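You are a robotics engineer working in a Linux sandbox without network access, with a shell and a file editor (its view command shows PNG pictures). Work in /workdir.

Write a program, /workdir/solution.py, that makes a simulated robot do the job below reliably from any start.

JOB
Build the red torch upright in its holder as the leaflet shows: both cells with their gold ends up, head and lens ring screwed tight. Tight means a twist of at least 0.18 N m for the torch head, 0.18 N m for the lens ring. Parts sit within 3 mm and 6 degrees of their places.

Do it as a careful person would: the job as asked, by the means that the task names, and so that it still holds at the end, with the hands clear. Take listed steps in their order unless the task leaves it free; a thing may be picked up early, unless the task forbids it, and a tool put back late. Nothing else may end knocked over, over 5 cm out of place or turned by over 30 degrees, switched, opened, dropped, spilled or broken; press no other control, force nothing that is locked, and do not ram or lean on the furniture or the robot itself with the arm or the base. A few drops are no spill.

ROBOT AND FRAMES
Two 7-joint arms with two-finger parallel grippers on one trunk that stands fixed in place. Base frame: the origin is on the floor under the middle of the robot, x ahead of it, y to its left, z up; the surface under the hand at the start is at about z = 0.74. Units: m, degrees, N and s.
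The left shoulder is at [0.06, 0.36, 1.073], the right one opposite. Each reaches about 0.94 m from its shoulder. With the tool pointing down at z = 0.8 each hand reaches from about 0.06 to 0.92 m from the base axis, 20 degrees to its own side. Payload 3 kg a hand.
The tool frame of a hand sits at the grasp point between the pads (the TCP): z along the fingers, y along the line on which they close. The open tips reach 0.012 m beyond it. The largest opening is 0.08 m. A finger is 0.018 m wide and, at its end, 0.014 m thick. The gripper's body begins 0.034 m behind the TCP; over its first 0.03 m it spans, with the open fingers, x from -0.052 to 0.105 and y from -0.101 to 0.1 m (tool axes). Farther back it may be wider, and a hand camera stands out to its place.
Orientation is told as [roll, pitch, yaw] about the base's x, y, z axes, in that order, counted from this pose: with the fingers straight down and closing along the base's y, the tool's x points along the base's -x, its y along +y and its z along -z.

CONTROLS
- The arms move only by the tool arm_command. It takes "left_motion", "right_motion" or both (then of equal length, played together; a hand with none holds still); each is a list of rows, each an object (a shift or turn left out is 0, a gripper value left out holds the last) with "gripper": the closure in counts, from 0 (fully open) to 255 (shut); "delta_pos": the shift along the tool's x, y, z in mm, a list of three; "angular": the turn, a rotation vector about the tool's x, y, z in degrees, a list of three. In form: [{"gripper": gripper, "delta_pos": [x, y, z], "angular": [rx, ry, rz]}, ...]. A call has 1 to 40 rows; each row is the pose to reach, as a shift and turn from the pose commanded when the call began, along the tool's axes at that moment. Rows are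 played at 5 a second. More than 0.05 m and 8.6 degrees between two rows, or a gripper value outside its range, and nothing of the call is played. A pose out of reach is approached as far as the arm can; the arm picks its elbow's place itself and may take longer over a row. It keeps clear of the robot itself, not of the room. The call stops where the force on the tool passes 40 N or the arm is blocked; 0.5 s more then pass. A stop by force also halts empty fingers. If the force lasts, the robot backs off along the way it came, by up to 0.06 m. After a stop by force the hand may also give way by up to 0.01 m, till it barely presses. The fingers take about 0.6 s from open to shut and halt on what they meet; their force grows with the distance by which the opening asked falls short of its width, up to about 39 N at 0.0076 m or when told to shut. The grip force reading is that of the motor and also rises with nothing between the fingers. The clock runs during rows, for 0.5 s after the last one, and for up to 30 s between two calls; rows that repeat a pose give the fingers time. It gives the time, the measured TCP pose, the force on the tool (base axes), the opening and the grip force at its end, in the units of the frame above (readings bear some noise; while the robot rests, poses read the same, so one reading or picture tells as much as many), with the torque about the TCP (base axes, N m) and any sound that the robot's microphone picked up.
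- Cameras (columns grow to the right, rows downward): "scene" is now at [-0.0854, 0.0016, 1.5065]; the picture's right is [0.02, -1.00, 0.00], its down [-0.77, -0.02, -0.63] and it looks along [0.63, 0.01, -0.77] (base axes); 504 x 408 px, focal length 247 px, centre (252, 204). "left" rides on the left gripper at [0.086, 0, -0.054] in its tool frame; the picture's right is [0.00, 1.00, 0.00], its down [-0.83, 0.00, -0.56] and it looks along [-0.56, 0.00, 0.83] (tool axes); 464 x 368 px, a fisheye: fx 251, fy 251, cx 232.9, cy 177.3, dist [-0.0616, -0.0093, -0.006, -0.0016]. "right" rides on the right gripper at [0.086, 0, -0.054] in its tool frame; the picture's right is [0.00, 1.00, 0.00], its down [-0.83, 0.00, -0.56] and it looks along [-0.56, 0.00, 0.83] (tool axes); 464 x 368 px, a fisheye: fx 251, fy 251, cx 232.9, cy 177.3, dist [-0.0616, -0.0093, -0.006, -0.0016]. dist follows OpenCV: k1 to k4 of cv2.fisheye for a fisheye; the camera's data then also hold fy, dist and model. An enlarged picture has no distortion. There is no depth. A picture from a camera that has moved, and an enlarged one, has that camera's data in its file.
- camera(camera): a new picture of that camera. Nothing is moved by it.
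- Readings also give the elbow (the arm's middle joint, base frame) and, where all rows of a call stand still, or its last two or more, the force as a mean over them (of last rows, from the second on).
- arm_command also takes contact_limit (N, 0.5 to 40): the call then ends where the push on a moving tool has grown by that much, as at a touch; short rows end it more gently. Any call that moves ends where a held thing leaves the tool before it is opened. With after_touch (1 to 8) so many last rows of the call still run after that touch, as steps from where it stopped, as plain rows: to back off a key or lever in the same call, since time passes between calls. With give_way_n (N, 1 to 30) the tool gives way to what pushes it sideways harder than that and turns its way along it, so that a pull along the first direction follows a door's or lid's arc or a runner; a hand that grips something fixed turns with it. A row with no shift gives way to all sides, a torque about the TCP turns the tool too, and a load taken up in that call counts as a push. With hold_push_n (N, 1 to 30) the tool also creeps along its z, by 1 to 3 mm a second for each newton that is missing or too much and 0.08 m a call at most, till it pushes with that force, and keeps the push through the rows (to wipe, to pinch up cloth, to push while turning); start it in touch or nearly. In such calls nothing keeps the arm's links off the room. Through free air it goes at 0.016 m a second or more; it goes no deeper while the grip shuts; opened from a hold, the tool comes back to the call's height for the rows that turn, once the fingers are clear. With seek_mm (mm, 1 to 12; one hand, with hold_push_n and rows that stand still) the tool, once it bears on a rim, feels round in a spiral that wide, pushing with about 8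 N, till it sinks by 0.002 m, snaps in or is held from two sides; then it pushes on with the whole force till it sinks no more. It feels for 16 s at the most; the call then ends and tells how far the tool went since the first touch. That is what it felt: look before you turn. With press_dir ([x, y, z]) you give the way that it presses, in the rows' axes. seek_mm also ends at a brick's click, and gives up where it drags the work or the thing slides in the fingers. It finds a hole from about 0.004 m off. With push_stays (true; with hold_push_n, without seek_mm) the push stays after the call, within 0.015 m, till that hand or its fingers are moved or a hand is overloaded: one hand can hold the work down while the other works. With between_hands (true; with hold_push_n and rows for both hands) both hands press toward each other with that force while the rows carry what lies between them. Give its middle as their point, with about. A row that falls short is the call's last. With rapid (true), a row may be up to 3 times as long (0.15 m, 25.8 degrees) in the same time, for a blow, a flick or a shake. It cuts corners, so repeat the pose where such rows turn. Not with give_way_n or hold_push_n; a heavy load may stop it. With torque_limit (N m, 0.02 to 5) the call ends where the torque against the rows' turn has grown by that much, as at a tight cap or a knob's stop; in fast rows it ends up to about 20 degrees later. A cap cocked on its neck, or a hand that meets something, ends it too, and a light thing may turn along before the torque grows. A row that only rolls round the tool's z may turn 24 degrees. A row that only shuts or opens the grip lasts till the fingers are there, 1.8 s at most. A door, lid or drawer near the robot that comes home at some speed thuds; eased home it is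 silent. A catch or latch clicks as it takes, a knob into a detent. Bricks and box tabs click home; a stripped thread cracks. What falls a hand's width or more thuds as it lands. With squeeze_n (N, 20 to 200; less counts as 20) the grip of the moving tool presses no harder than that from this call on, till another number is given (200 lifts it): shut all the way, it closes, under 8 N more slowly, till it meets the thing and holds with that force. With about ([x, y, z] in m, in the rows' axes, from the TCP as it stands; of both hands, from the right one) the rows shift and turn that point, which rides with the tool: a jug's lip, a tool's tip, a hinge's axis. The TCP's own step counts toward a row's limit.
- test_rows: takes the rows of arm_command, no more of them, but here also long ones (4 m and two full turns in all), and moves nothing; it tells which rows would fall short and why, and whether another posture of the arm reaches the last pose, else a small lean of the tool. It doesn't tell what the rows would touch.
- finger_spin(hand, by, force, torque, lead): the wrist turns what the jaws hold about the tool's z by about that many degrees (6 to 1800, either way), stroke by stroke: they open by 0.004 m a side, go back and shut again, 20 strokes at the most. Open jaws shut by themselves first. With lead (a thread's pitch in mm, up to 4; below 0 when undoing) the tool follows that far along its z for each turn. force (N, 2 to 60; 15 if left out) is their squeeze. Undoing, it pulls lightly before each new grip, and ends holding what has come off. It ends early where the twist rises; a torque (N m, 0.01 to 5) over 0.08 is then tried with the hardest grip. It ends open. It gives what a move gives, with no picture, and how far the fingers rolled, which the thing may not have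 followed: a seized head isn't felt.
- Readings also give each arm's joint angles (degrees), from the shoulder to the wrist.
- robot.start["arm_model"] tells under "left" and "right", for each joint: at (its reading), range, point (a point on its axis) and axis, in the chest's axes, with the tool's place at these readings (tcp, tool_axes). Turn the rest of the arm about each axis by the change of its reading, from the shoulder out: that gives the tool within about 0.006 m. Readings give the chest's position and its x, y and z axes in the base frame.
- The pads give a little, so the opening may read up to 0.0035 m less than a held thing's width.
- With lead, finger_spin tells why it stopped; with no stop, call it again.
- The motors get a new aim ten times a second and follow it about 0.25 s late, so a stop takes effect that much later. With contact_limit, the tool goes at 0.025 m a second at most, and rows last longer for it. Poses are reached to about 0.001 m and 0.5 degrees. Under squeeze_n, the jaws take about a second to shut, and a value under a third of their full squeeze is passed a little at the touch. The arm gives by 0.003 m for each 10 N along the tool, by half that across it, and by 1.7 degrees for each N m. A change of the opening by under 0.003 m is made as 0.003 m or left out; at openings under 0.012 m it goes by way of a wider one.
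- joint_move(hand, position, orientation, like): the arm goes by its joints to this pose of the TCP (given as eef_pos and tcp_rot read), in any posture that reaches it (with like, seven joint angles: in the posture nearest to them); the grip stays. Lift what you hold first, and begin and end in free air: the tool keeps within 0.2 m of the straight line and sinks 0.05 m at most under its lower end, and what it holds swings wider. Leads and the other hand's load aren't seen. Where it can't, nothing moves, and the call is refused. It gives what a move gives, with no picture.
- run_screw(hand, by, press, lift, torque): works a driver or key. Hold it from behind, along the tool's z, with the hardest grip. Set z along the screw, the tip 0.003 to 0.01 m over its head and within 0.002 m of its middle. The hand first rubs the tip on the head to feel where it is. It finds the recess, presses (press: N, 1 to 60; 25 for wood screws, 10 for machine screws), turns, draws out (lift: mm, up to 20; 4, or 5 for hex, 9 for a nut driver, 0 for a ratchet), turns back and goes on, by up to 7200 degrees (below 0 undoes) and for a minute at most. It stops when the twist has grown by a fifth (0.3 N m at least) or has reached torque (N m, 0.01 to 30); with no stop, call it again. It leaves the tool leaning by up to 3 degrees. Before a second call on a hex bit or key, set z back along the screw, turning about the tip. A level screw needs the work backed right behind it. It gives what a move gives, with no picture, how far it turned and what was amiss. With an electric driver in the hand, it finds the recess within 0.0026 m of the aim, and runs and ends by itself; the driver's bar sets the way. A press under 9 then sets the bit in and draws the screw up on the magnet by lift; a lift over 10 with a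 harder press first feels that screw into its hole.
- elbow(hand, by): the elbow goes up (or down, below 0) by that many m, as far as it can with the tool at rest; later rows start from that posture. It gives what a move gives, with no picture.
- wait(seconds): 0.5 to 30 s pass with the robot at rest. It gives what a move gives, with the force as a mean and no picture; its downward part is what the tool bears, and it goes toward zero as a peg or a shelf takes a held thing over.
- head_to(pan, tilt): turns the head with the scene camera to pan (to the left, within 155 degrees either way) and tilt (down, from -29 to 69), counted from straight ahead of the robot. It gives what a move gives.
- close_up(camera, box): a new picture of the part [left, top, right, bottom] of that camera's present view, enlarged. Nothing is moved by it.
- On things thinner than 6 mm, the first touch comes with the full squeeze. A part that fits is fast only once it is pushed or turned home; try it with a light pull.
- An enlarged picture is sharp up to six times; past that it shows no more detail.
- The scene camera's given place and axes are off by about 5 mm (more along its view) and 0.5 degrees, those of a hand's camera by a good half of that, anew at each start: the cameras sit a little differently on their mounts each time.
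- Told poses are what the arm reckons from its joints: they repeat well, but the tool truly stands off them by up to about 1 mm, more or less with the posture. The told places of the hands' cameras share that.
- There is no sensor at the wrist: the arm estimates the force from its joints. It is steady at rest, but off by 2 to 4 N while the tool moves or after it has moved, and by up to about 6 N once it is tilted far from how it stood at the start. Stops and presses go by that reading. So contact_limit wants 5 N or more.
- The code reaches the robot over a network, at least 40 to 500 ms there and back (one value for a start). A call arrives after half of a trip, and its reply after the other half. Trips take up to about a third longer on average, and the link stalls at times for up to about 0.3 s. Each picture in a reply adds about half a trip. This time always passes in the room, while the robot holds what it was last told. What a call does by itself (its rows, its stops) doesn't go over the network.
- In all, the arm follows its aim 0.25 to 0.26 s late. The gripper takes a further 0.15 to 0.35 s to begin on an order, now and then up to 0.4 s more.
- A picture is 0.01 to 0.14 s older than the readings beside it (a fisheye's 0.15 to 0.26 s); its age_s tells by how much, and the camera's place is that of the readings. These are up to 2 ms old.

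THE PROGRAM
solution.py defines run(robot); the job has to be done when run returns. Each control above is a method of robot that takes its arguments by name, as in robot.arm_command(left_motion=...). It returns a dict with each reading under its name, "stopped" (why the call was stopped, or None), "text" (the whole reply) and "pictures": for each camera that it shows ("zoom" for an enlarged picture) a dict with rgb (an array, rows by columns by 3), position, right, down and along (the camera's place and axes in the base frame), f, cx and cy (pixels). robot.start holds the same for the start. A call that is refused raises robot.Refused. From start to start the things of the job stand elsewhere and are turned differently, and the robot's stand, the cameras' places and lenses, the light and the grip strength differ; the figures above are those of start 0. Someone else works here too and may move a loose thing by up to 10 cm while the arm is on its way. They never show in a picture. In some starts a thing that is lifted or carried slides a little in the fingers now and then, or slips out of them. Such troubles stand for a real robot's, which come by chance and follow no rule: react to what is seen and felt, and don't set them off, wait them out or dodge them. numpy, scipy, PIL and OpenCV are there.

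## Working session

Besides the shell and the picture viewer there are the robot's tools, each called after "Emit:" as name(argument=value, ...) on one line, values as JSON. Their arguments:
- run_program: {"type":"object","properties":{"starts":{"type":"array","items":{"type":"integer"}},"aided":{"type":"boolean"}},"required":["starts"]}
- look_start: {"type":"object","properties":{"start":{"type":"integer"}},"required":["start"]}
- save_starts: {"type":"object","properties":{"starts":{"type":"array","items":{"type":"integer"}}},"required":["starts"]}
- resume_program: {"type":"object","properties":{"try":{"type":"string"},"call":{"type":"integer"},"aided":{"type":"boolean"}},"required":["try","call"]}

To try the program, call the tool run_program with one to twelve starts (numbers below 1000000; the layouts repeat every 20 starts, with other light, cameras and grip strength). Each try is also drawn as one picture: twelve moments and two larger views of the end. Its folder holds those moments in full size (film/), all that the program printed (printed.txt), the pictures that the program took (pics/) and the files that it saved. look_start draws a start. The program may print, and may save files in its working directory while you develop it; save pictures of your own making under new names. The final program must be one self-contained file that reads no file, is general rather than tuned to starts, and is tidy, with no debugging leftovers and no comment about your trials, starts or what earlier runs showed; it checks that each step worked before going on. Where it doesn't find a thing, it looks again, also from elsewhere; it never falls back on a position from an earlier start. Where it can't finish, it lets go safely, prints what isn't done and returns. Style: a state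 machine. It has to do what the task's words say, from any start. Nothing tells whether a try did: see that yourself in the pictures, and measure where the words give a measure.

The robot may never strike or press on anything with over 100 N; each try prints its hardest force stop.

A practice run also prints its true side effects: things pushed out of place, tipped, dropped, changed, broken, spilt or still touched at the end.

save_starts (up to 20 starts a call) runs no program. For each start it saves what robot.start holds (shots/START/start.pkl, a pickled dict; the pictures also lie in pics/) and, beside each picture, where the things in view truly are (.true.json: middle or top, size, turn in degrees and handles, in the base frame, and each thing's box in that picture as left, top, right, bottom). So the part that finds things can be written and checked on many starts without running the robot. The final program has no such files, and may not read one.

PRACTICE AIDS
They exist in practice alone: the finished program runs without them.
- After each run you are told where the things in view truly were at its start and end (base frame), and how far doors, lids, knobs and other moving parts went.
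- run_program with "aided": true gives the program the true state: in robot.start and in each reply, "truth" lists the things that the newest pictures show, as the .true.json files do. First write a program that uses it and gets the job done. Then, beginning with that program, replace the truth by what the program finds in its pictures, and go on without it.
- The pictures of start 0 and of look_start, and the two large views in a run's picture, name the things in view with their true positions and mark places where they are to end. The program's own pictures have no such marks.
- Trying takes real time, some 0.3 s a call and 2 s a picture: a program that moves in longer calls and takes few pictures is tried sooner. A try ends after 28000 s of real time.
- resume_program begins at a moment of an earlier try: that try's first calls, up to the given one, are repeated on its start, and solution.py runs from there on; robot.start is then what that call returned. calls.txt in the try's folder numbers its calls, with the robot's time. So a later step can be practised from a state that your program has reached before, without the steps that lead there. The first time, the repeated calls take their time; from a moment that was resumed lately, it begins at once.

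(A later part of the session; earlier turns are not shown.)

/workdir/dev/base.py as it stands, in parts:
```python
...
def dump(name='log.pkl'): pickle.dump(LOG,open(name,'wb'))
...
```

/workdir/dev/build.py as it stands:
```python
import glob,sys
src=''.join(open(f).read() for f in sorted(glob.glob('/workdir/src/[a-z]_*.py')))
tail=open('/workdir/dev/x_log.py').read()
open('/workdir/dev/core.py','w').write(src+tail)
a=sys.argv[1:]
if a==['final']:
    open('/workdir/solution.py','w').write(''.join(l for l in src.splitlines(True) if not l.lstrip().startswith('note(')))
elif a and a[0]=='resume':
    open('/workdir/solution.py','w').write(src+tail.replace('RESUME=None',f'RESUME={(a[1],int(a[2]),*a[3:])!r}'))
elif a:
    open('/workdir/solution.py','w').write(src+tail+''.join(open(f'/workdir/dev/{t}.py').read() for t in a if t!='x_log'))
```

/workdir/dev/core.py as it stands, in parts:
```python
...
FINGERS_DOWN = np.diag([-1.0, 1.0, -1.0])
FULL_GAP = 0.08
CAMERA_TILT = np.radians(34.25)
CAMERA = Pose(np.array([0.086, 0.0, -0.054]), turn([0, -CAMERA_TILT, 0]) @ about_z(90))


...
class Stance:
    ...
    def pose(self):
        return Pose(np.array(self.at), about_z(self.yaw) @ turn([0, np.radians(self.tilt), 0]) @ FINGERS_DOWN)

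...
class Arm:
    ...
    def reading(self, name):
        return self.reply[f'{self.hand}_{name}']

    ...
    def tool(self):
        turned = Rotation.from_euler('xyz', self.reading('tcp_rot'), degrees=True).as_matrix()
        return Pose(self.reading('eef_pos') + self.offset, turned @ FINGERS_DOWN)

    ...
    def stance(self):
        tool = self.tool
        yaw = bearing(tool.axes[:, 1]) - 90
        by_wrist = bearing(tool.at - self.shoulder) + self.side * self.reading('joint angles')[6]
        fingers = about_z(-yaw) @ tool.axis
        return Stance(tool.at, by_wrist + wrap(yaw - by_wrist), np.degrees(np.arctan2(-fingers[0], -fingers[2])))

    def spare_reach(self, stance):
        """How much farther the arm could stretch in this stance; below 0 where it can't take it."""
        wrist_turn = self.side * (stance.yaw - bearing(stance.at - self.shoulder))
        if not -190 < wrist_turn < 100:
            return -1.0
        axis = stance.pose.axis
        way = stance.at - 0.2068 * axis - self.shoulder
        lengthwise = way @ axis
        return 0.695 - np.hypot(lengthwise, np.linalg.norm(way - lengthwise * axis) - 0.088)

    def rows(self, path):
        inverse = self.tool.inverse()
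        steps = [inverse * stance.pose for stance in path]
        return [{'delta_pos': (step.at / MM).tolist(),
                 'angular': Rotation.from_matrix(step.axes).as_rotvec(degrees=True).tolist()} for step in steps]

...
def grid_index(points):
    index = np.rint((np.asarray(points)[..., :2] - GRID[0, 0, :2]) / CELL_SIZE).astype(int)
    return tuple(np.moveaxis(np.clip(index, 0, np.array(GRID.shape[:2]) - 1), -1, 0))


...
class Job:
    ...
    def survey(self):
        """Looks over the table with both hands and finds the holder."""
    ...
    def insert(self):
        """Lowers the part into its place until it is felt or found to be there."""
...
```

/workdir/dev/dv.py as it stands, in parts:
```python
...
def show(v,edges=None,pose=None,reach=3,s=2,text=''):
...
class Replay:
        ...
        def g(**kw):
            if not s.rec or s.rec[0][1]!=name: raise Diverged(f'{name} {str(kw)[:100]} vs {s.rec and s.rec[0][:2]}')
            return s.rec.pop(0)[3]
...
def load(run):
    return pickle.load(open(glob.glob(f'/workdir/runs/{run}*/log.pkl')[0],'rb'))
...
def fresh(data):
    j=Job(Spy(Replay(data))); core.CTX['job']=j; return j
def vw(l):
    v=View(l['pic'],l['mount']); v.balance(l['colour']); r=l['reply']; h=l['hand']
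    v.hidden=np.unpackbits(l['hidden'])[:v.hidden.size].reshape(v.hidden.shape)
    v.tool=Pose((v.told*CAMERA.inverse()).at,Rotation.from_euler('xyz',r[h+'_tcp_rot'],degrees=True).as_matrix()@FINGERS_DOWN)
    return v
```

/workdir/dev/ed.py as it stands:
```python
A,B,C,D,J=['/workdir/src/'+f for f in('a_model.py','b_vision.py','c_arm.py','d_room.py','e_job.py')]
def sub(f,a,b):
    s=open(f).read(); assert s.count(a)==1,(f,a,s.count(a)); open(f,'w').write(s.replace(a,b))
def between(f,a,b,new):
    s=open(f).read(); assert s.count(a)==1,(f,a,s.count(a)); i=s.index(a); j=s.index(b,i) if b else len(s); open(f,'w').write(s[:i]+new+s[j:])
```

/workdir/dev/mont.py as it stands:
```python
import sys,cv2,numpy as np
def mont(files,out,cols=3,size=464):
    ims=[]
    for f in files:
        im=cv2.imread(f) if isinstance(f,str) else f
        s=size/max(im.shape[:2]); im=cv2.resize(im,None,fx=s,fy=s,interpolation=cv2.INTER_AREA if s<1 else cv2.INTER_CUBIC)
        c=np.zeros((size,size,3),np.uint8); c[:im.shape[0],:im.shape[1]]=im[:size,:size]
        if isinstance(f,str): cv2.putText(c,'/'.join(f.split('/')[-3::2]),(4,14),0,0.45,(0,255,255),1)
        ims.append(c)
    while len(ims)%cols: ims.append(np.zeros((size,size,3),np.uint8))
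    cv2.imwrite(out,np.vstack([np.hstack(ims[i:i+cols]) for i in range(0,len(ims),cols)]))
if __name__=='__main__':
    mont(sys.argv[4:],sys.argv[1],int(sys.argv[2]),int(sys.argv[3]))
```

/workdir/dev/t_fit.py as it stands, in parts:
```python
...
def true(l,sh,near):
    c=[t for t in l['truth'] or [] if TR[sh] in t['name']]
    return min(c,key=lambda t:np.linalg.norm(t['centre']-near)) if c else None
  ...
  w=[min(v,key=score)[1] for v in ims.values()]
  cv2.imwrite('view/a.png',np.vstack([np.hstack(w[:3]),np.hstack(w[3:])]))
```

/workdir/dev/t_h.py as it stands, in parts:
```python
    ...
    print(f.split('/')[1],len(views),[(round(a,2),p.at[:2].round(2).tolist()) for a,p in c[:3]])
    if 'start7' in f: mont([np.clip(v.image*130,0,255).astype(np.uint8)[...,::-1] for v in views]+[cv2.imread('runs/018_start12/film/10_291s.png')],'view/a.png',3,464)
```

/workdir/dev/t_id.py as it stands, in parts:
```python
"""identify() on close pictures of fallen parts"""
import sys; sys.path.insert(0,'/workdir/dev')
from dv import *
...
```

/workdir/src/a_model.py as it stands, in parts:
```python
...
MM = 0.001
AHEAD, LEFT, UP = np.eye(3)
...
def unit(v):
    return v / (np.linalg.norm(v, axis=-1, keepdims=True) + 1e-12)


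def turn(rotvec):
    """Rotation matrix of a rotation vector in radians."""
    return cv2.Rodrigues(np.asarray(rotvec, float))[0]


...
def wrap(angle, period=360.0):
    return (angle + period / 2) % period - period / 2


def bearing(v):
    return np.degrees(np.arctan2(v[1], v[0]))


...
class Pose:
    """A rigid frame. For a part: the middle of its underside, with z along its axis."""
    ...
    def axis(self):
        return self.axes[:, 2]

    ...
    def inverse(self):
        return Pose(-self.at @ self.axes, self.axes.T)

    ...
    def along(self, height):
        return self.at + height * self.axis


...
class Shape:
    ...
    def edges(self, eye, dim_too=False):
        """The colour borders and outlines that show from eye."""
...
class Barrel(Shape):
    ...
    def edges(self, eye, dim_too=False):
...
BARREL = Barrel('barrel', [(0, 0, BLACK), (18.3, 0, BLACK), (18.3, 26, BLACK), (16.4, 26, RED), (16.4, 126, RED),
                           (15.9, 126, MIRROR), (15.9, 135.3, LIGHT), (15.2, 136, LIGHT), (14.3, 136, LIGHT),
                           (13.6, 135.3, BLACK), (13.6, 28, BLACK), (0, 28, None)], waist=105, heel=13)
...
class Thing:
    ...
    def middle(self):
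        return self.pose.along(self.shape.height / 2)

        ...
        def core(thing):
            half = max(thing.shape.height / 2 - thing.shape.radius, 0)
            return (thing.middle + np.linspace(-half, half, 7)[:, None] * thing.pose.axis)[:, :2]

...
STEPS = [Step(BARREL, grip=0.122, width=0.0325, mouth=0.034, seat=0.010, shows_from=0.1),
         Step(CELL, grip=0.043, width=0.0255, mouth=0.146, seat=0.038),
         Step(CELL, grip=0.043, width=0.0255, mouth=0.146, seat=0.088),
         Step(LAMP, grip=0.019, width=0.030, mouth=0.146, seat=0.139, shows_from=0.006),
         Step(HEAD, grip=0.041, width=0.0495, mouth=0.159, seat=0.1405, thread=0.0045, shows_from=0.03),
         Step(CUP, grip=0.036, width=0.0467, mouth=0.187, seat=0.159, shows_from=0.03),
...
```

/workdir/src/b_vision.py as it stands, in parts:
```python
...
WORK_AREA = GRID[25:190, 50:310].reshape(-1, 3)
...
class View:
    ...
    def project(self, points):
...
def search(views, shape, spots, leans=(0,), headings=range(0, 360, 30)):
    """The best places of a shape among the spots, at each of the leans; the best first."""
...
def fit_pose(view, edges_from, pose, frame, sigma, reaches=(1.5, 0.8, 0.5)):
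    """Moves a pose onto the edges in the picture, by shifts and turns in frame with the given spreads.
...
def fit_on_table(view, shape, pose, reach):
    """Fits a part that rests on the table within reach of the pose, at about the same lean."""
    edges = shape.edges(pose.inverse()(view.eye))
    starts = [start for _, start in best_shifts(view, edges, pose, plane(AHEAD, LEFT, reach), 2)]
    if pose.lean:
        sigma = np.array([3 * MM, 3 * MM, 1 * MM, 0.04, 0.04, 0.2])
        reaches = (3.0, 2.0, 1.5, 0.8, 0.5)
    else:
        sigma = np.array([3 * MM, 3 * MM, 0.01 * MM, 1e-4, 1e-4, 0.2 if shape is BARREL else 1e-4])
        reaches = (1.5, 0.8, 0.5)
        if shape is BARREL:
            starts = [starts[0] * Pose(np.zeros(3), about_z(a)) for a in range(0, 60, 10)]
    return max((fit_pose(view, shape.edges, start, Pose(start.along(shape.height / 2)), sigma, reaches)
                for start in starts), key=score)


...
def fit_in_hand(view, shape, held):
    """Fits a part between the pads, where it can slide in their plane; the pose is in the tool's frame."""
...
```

```bash
cd /workdir && python3 - <<'EOF'
import sys; sys.path.insert(0,'dev')
from ed import *
sub(B,"    if pose.lean:\n","    if pose.lean % 180:\n")
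sub(B,"        if shape is BARREL:\n            starts = [starts[0]","        if shape is BARREL:\n            starts = [starts[0]")
EOF
python3 dev/build.py; python3 dev/t_id.py ring lamp; cat > dev/t_wide.py <<'EOF'
import sys; sys.path.insert(0,'/workdir/dev')
from t_id import *
charts={}
for l in S:
    w=l['wide']
    if not w: continue
    if l['run'] not in charts:
        D=load(l['run']); j=fresh(D); import io; core.CTX['out']=io.StringIO(); j.survey(); charts[l['run']]=j.chart; del D,j
    sh=STEPS[l['index']].shape; t=l['t']; v=vw(w); t0=time.time()
    spots=WORK_AREA[charts[l['run']][grid_index(WORK_AREA)]==0]
    F=search([v],sh,spots,sh.rests); others=[np.array(o['centre']) for o in w['truth'] if np.linalg.norm(np.array(o['centre'])-t['centre'])>.012]
    mid=lambda p:p.along(sh.height/2)
    good=[(round(a,2),p.lean,round(np.linalg.norm(mid(p)-t['centre'])*1e3)) for a,p in F if np.linalg.norm((mid(p)-t['centre'])[:2])<.03][:2]
    bad=[(round(a,2),p.lean,mid(p)[:2].round(2).tolist()) for a,p in F if np.linalg.norm((mid(p)-t['centre'])[:2])>.05 and min(np.linalg.norm((mid(p)-o)[:2]) for o in others)>.04][:1]
    print(sh.name[:6],t['tilt'],str(good).replace('np.float64',''),str(bad).replace('np.float64',''),f'{time.time()-t0:.1f}s')
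EOF
python3 dev/t_wide.py | sort
```

```text
lamp i 10 W 0 -> 0 [-2.  1.  0.] 0:0.90/0.96/1.00 180:0.97/0.74/1.00 0.7s
lens r 2 W 0 -> 0 [-2. -0. -0.] 0:0.69/0.67/0.58 180:0.73/0.69/0.52 0.3s
('lamp insert', 0) 0.90x1.2 0.95x1.7 0.97x1.8 0.92x1.3 0.95x1.7 0.94x1.7 0.85x1.4 0.94x1.7 0.96x1.7
('lens ring', 0) 0.68x1.3 0.75x1.6 0.79x1.5 0.69x1.1 0.71x1.5 0.71x1.5
('lamp insert', 70) 0.96x1.3 0.86x1.9 0.76x3.6
('lens ring', 180) 0.93x2.4 0.83x2.0 0.83x2.1
barrel 91 [((0.46), 91, 10), ((0.4), 91, 16)] [((0.16), 91, [0.52, 0.06])] 0.7s
barrel 91 [((0.48), 91, 3), ((0.24), 91, 27)] [((0.18), 0, [0.59, 0.1])] 1.0s
barrel 91 [((0.54), 91, 1), ((0.27), 91, 26)] [((0.2), 91, [0.67, 0.1])] 1.0s
barrel 91 [((0.6), 91, 5), ((0.26), 91, 26)] [((0.16), 91, [0.56, -0.32])] 1.1s
barrel 91 [((0.64), 91, 16), ((0.46), 91, 22)] [] 0.8s
barrel 91 [((0.73), 91, 5), ((0.35), 91, 22)] [((0.17), 180, [0.39, 0.24])] 0.9s
cell 0 [((0.36), 0, 3)] [((0.19), 171, [0.7, 0.0])] 1.1s
cell 0 [((0.85), 0, 2), ((0.48), 90, 12)] [((0.26), 171, [0.63, -0.14])] 1.5s
cell 90 [((0.51), 90, 1), ((0.24), 171, 15)] [((0.23), 171, [0.5, -0.01])] 1.9s
cell 90 [((0.52), 90, 1), ((0.31), 171, 15)] [((0.2), 171, [0.67, -0.36])] 1.0s
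cell 90 [((0.63), 90, 2), ((0.39), 171, 24)] [((0.19), 171, [0.72, 0.09])] 1.2s
cell 90 [((0.72), 90, 4), ((0.2), 0, 20)] [((0.32), 171, [0.6, -0.03])] 1.5s
cell 90 [((0.77), 90, 3), ((0.33), 171, 21)] [((0.21), 171, [0.64, -0.1])] 1.0s
head 81 [((0.46), 80, 4), ((0.38), 180, 13)] [((0.56), 80, [0.38, 0.42])] 1.1s
head 81 [((0.46), 80, 9), ((0.43), 180, 8)] [((0.19), 80, [0.7, 0.31])] 0.7s
head 81 [((0.76), 80, 2), ((0.54), 180, 8)] [((0.59), 80, [0.48, -0.17])] 1.3s
head 81 [((0.76), 80, 4), ((0.69), 180, 6)] [((0.4), 0, [0.48, -0.17])] 1.3s
head 81 [((0.92), 80, 4), ((0.5), 180, 4)] [((0.47), 80, [0.57, -0.06])] 0.8s
lamp i 0 [((0.77), 0, 2), ((0.6), 180, 2)] [] 1.2s
lamp i 0 [((0.89), 0, 1), ((0.7), 180, 1)] [] 1.3s
lamp i 0 [((0.95), 0, 0), ((0.64), 180, 0)] [((0.6), 0, [0.82, 0.34])] 1.3s
lamp i 70 [((0.85), 90, 2), ((0.74), 69, 2)] [] 1.1s
lens r 0 [((0.58), 180, 2), ((0.57), 90, 26)] [((0.33), 90, [0.6, -0.26])] 1.3s
lens r 0 [((0.6), 180, 4), ((0.59), 0, 2)] [((0.42), 90, [0.3, 0.28])] 0.7s
lens r 180 [((0.76), 180, 4), ((0.59), 0, 4)] [((0.26), 90, [0.52, -0.03])] 1.2s
mirror 59 [((0.71), 58, 9), ((0.6), 180, 7)] [((0.65), 58, [0.92, 0.2])] 0.8s
mirror 59 [((0.73), 58, 4), ((0.69), 180, 5)] [((0.68), 58, [0.54, -0.46])] 0.9s
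```

```bash
cd /workdir && cat > dev/t_held.py <<'EOF'
"""held estimate against truth, at the pictures taken over the torch"""
import sys; sys.path.insert(0,'/workdir/dev')
from dv import *
from t_fit import true
R={}
for f in sorted(sum((glob.glob(f'runs/{a}*/log.pkl') for a in sys.argv[1:]),[])):
    D=pickle.load(open(f,'rb')); first=None
    for l in D['log']:
        if l['index']>6 or l['pic'].get('model')=='fisheye': continue
        sh=STEPS[l['index']].shape
        if l['state']=='GRASP': g=l
        if l['state']=='APPROACH': a=l
        if l['state']!='INSERT' or g is None: continue
        v=vw(l); held=Pose(*l['held']); s0,before=fit_in_hand(vw(g),sh,held); s1,now=fit_in_hand(v,sh,before)
        p=v.tool*held; t=true(l,sh,p.at); tg=true(g,sh,g['part'][0]); vg=vw(g)
        real=(v.tool.inverse()(t['centre'])-vg.tool.inverse()(tg['centre']))*1e3
        seen=(now.along(sh.height/2)-before.along(sh.height/2))*1e3
        x=f"{f.split('/')[1][9:]}:{s1:.2f} {seen[0]:.1f},{seen[2]:.1f}"+(f" REAL{real.round(1)} tilt{t['tilt']}" if np.abs(real).max()>1.9 or t['tilt']>1 else '')
        if sh is BARREL:
            _,pa=fit_on_table(vw(a),sh,Pose(*a['part']),.02); ta=true(a,sh,pa.at); e=lambda p,t:round(wrap(bearing(p.axes[:,0])-t['yaw']-30,60),1)
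            x+=f" yaw {e(pa,ta)} {e(p,t)} {e(v.tool*now,t)}"
        R.setdefault(sh.name,[]).append(x); g=None
for k in R: print(k,' | '.join(R[k]))
EOF
python3 dev/t_held.py 018
```

```text
barrel 1:0.69 -0.6,0.4 yaw 2.7 2.1 1.2 | 10:0.65 -0.5,0.2 yaw -0.7 -0.5 -0.4 | 11:0.72 -0.2,0.1 yaw 0.1 0.2 -0.0 | 12:0.74 -0.7,0.7 yaw 1.4 1.4 0.9 | 13:0.76 -0.5,0.5 yaw -4.3 -4.0 -2.6 | 2:0.67 -0.2,-0.1 yaw -1.3 -1.2 -1.2 | 4:0.70 0.7,-0.9 yaw 0.9 1.3 0.7 | 5:0.75 0.2,-0.9 yaw 0.7 2.1 1.7 | 6:0.74 0.5,-1.1 yaw 0.9 1.1 0.9 | 8:0.58 -0.7,0.6 yaw 1.9 1.6 1.1 | 9:0.73 -0.2,0.0 yaw -0.1 0.5 0.3
cell 1:0.97 -0.1,0.0 | 1:0.92 0.1,-0.1 | 10:0.97 0.0,-0.0 | 11:0.98 0.0,-0.0 | 11:0.96 0.1,-0.0 | 12:0.93 -0.0,0.0 | 12:0.90 0.1,-0.1 | 2:0.94 0.1,-0.1 | 2:1.00 0.1,-0.0 | 4:0.93 -0.1,0.1 | 4:0.93 -0.0,0.0 | 5:0.88 -0.0,-0.0 | 5:0.99 -0.0,0.0 | 6:0.96 0.1,-0.0 | 8:0.96 0.0,-0.0 | 8:0.96 0.1,-0.1 | 9:0.93 0.1,0.0
lamp insert 1:0.93 -0.2,0.1 | 11:0.95 -0.0,-0.0 | 12:0.96 -0.3,0.2 | 2:0.96 -0.1,0.1 | 4:0.96 -0.2,0.1 | 5:0.95 -0.0,-0.1 | 8:0.97 -0.0,0.0
head 1:0.63 -0.0,0.0 | 11:0.70 -0.4,0.5 | 12:0.60 -0.0,0.0 | 2:0.63 -0.4,0.5 | 4:0.63 -0.0,0.0 | 5:0.69 1.5,-0.5
mirror cup 1:0.79 -0.5,0.3 | 11:0.82 -0.2,0.1 | 12:0.72 -0.3,0.1 | 2:0.58 0.3,-0.3 | 4:0.69 -0.2,0.1 | 5:0.72 -0.0,0.1
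lens ring 1:0.96 0.2,-0.1 | 11:0.82 0.1,-0.2 | 12:0.85 0.6,-0.5 | 2:0.75 0.6,-0.6 | 4:0.90 0.2,-0.2 | 5:0.93 0.0,0.1
```

```bash
cd /workdir && cat > dev/t_hex.py <<'EOF'
import sys; sys.path.insert(0,'/workdir/dev')
from dv import *
from t_fit import true
import os
if not os.path.exists('dev/hex.pkl'):
  S=[]
  for f in sorted(glob.glob('runs/01[789]*/log.pkl')):
    D=pickle.load(open(f,'rb')); seen=set()
    for l in D['log']:
        if l['index']!=0 or l['pic'].get('model')=='fisheye' or l['state'] not in('APPROACH','GRASP','INSERT') or l['state'] in seen or not l['truth']: continue
        seen.add(l['state']); l['run']=f.split('/')[1]; S.append(l)
  pickle.dump(S,open('dev/hex.pkl','wb'))
S=pickle.load(open('dev/hex.pkl','rb')); R={}; ims=[]
for l in S:
    v=vw(l); p=v.tool*Pose(*l['held']) if l['state']=='INSERT' else Pose(*l['part']); t=true(l,BARREL,p.at)
    if l['state']=='APPROACH': s,q=fit_on_table(v,BARREL,p,.02)
    else:
        sig=np.array([2*MM,2*MM,1*MM,.01,.01,.2]); s,q=fit_pose(v,BARREL.edges,p,Pose(p.along(.1)),sig,(3,1.5,.8,.5))
    e=wrap(bearing(q.axes[:,0])-t['yaw']-30,60); R.setdefault(l['state'],[]).append(round(e,1))
    if l['run'] in('018_start13','018_start1'):
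        im=show(v,BARREL.edges(q.inverse()(v.eye)),q,s=3,text=''); c=(v.project(q.along(.012))*3).astype(int); c=np.clip(c,210,np.array(im.shape[1::-1])-210)
        ims.append(np.clip(im[c[1]-210:c[1]+210,c[0]-210:c[0]+210]*1.6,0,255).astype(np.uint8))
for k in R: print(k,np.array(R[k]),np.std(R[k]).round(2))
mont(ims,'view/a.png',3,420)
EOF
python3 dev/t_hex.py
```

```text
APPROACH [ 1.9 -9.9  0.6 -3.9 13.   0.2  2.7 -0.7  0.1  1.4 -4.3 -1.3  0.9  0.7  0.9  1.9 -0.1  3.  -1.3 -0.1 -1.8 -1.9 -0.3 -0.4] 3.76
GRASP [-0.1  1.   0.3  0.3 -0.6 -0.3  0.1  0.2 -1.  -0.2  0.3 -0.   0.1 -0.7 -0.1 -0.6 -0.3  0.7 -1.   0.5 -0.2] 0.51
INSERT [-0.1  1.5  1.7  0.   1.6 -2.  -0.8 -0.4 -1.3  0.2  1.2  1.2  0.5 -0.2] 1.09
```

View /workdir/view/a.png

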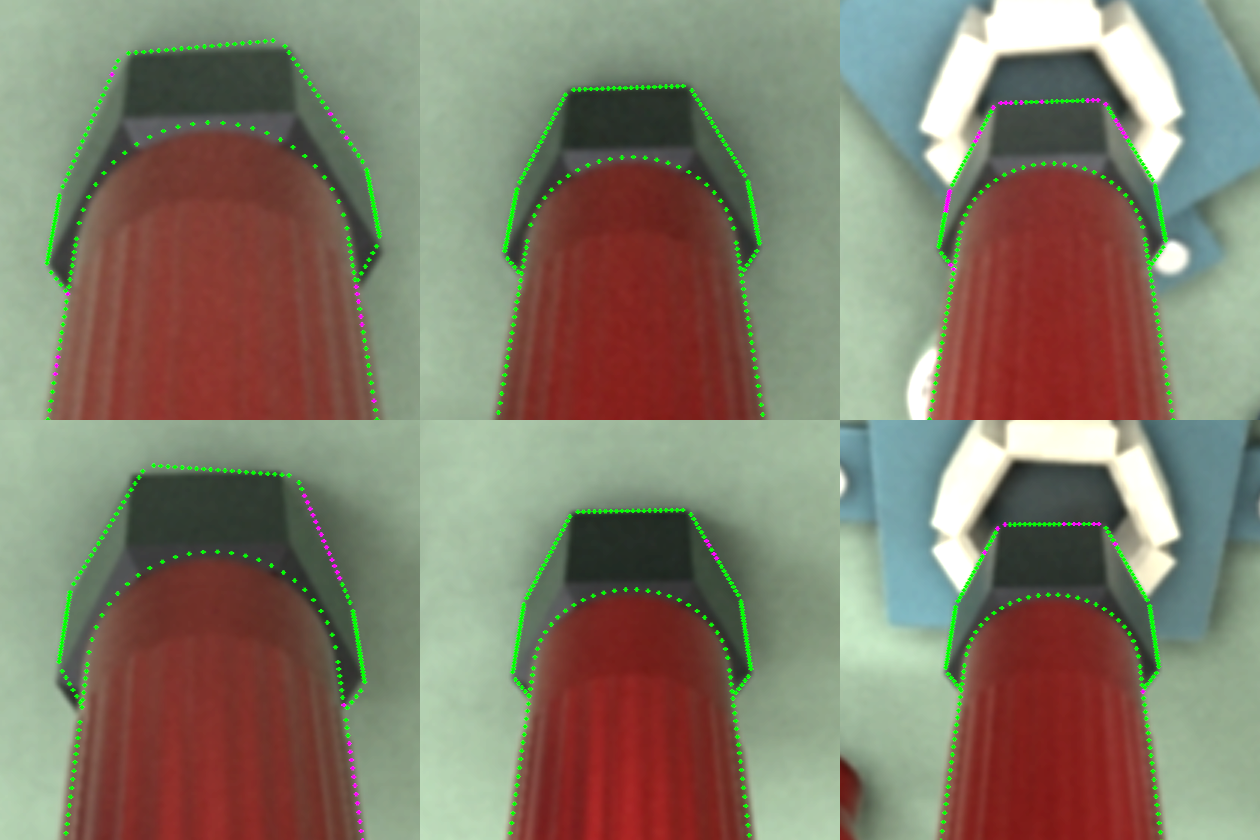

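```bash
cd /workdir && python3 - <<'EOF'
import sys; sys.path.insert(0,'dev')
from ed import *
between(C,"    def spare_reach(self, stance):","    def rows(self",'''    def forearm(self, stance):
        """The forearm's frame in this stance: at the wrist, z toward the elbow, y toward the robot's middle."""
        tool, back = stance.pose, unit(self.shoulder + 0.4 * UP - stance.at)
        for _ in range(3):
            wrist = tool.along(-WRIST_BEHIND) + WRIST_ASIDE * square_to(back, tool.axis)
            way = self.shoulder - wrist
            span = np.linalg.norm(way)
            cosine = (span ** 2 + FOREARM ** 2 - UPPER_ARM ** 2) / (2 * span * FOREARM)
            bend = np.arccos(min(cosine, 1)) + FOREARM_CRANK
            back = np.cos(bend) * way / span + np.sin(bend) * square_to(UP, way / span)
        inboard = self.side * unit(np.cross(tool.axis, back)) * -1
        return Pose(wrist, np.c_[np.cross(inboard, back), inboard, back])

    def spare_reach(self, stance):
        """How much farther the arm could stretch, or cross the middle, in this stance; below 0 if it can't take it."""
        tool, forearm = stance.pose, self.forearm(stance)
        yaw = self.side * (stance.yaw - bearing(stance.at - self.shoulder))
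        roll = yaw + wrap(self.side * bearing(forearm.axis @ tool.axes) - yaw)
        if not -190 < roll < 100 or -forearm.axis @ tool.axis > np.cos(np.radians(12)):
            return -1.0
        across = min(self.side * tool.along(behind)[1] for behind in (0, -WRIST_BEHIND))
        return min(0.695 - np.linalg.norm(forearm.at - self.shoulder), across + 0.19)

''')
sub(C,"FULL_GAP = 0.08\n","""FULL_GAP = 0.08
UPPER_ARM, FOREARM, FOREARM_CRANK = 0.3266, 0.3928, np.radians(12.1)
WRIST_BEHIND, WRIST_ASIDE = 0.2068, 0.088
""")
sub(A,"def turn(rotvec):",'''def square_to(v, axis):
    """The direction of that part of v which is square to a unit axis."""
    return unit(v - v @ axis * axis)


def turn(rotvec):''')
EOF
python3 dev/build.py; cat > dev/t_post.py <<'EOF'
import sys; sys.path.insert(0,'/workdir/dev')
from dv import *
E=[]
for f in sorted(sum((glob.glob(f'runs/{a}*/log.pkl') for a in sys.argv[1:]),[])):
    D=pickle.load(open(f,'rb')); j=fresh(D)
    for n,name,kw,r in D['rec']:
        if name!='arm_command' or len([k for k in kw if 'motion' in k])>1: continue
        a=j.arms['right_motion' in kw]; a.reply=r; s=a.stance; F=a.forearm(s); q=a.reading('joint angles')
        el=F([0,0,.384])-.0825*square_to(UP,F.axis); yaw=a.side*(s.yaw-bearing(s.at-a.shoulder)); roll=yaw+wrap(a.side*bearing(F.axis@s.pose.axes)-yaw)
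        E.append([a.side,s.tilt,*(el-a.reading('elbow')),roll-q[6],np.degrees(np.arccos(-F.axis@s.pose.axis))-q[5],F.axes[1,1]*a.side,a.spare_reach(s),'stretched' in r['text'],'other arm' in r['text'],a.reading('elbow')[1]*a.side,*s.at,yaw])
E=np.array(E)
for nm,m in (('upright',abs(E[:,1])<15),('tilted',abs(E[:,1])>=15)):
    print(nm,m.sum(),'\n',np.percentile(E[m][:,2:9],[1,50,99],axis=0).round(3))
print('stretched',np.sort(E[E[:,9]>0][:,8]).round(3)); print('other',E[E[:,10]>0][:,8].round(3))
L=E[(E[:,0]>0)]; print(L[np.argsort(-L[:,11])[:6]][:,[1,3,11,12,13,14,15]].round(3))
EOF
python3 dev/t_post.py 018 019
```

```text
upright 932 
 [[-0.027 -0.07  -0.001 -9.087 -5.17  -0.999 -1.   ]
 [ 0.001 -0.002  0.     0.548 -0.102 -0.877  0.137]
 [ 0.054  0.039  0.02  21.209  0.354 -0.651  0.388]]
tilted 158 
 [[  -0.015   -0.058   -0.002 -112.114   -2.89    -1.      -1.   ]
 [   0.001   -0.002    0.002    1.826   -0.251   -0.918    0.013]
 [   0.046    0.042    0.018  151.348   34.047    0.879    0.265]]
stretched [-0.024 -0.024 -0.024 -0.024 -0.024 -0.024 -0.024 -0.024 -0.024 -0.024 -0.024 -0.024 -0.024 -0.024 -0.024 -0.024 -0.024 -0.024 -0.024 -0.024 -0.024 -0.024 -0.024 -0.024 -0.023 -0.023 -0.015 -0.014]
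other [ 0.011  0.01  -0.006 -0.011 -0.011  0.009  0.009]
[[  0.1    -0.041   0.403   0.41    0.289   0.916  -0.583]
 [  0.4    -0.012   0.383   0.442   0.24    1.011  -0.083]
 [ -0.1    -0.014   0.376   0.409   0.283   0.916   0.357]
 [ 86.603  -0.001   0.373   0.576   0.379   0.933   0.188]
 [ 10.2    -0.011   0.373   0.521   0.399   1.001 -49.282]
 [ 86.202   0.001   0.372   0.577   0.379   0.932   0.18 ]]
```

```bash
cd /workdir && sed -n '/def forearm/,/def rows/p' src/c_arm.py && cat >> dev/t_post.py <<'EOF'
T=E[abs(E[:,5])>25]; print(T[:,[0,1,5,6,8,12,13,14,15]].round(2)[:12])
EOF
python3 dev/t_post.py 019 | tail -12; ls runs | tail -3
```

```text
    def forearm(self, stance):
        """The forearm's frame in this stance: at the wrist, z toward the elbow, y toward the robot's middle."""
        tool, back = stance.pose, unit(self.shoulder + 0.4 * UP - stance.at)
        for _ in range(3):
            wrist = tool.along(-WRIST_BEHIND) + WRIST_ASIDE * square_to(back, tool.axis)
            way = self.shoulder - wrist
            span = np.linalg.norm(way)
            cosine = (span ** 2 + FOREARM ** 2 - UPPER_ARM ** 2) / (2 * span * FOREARM)
            bend = np.arccos(min(cosine, 1)) + FOREARM_CRANK
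            back = np.cos(bend) * way / span + np.sin(bend) * square_to(UP, way / span)
        inboard = self.side * unit(np.cross(tool.axis, back)) * -1
        return Pose(wrist, np.c_[np.cross(inboard, back), inboard, back])

    def spare_reach(self, stance):
        """How much farther the arm could stretch, or cross the middle, in this stance; below 0 if it can't take it."""
        tool, forearm = stance.pose, self.forearm(stance)
        yaw = self.side * (stance.yaw - bearing(stance.at - self.shoulder))
        roll = yaw + wrap(self.side * bearing(forearm.axis @ tool.axes) - yaw)
        if not -190 < roll < 100 or -forearm.axis @ tool.axis > np.cos(np.radians(12)):
            return -1.0
        across = min(self.side * tool.along(behind)[1] for behind in (0, -WRIST_BEHIND))
        return min(0.695 - np.linalg.norm(forearm.at - self.shoulder), across + 0.19)

    def rows(self, path):
 [[-0.008 -0.058 -0.001 -2.899 -2.903 -1.    -0.024]
 [ 0.001 -0.002  0.002  2.345 -0.296 -0.92   0.011]
 [ 0.046  0.03   0.018 11.559  0.157 -0.639  0.266]]
stretched [-0.024 -0.024 -0.024 -0.024 -0.024 -0.024 -0.024 -0.024 -0.024 -0.024 -0.024 -0.024 -0.024 -0.024 -0.024 -0.024 -0.024 -0.024 -0.024 -0.024 -0.024 -0.024 -0.024 -0.024 -0.023 -0.023 -0.015 -0.014]
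other [ 0.011  0.01  -0.006 -0.011 -0.011  0.009  0.009]
[[  0.4    -0.012   0.383   0.442   0.24    1.011  -0.083]
 [ -0.1    -0.014   0.376   0.409   0.283   0.916   0.357]
 [ 86.603  -0.001   0.373   0.576   0.379   0.933   0.188]
 [ 10.2    -0.011   0.373   0.521   0.399   1.001 -49.282]
 [ 86.202   0.001   0.372   0.577   0.379   0.932   0.18 ]
 [ 86.102   0.001   0.372   0.577   0.379   0.931   0.18 ]]
[]
019_start4
019_start6
019_start9
```

```bash
cd /workdir && python3 dev/t_post.py 018 | tail -12; grep -h "tilt -[123]0" runs/018*/dbg.txt | cut -c1-120
```

```text
 [ 0.    -0.004  0.362  0.6    0.342  1.08   1.82 ]]
[[   1.    -30.2   152.23   49.82   -1.      0.49    0.09    0.82    0.13]
 [   1.    -29.8   150.68   34.06   -1.      0.49    0.09    0.78   -0.07]
 [   1.    -29.8   150.55   34.04   -1.      0.49    0.09    0.78   -0.09]
 [   1.    -29.8   -65.15    8.04   -1.      0.53    0.03    0.95   -0.06]
 [   1.    -29.8    43.64   -0.93   -1.      0.53    0.03    0.95    0.  ]
 [  -1.      0.2    37.92  -30.31   -1.      0.53    0.03    0.98  111.1 ]
 [  -1.      0.2    30.44  -14.15    0.2     0.6    -0.34    1.08    2.04]
 [  -1.     -9.9    29.71    1.56   -1.      0.48   -0.5     0.82   29.65]
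 [  -1.    -19.7   181.57    2.07   -1.      0.56   -0.09    0.82    0.11]
 [  -1.    -20.1  -174.37   12.48   -1.      0.56   -0.09    0.78   -0.01]
 [  -1.    -20.1  -174.37   12.47   -1.      0.56   -0.09    0.78   -0.01]]
82 139s PLAN->APPROACH lamp insert left at [0.7537 0.0763 0.759 ] yaw -2 tilt -10 clear 14 spare 54
117 293s PLAN->APPROACH mirror cup left at [0.684 0.036 0.776] yaw -87 tilt -20 clear 12 spare 100
113 306s PLAN->APPROACH mirror cup left at [0.764 0.004 0.776] yaw -87 tilt -20 clear 12 spare 16
29 57s PLAN->APPROACH barrel left at [0.796 0.068 0.862] yaw -22 tilt -10 clear 99 spare 25
144 316s PLAN->APPROACH mirror cup left at [0.4855 0.0878 0.776 ] yaw -33 tilt -30 clear 18 spare 332
111 295s PLAN->APPROACH mirror cup right at [ 0.48  -0.5    0.776] yaw -48 tilt -10 clear 9 spare 353
129 315s PLAN->APPROACH mirror cup right at [ 0.5558 -0.0887  0.776 ] yaw 29 tilt -20 clear 10 spare 262
```

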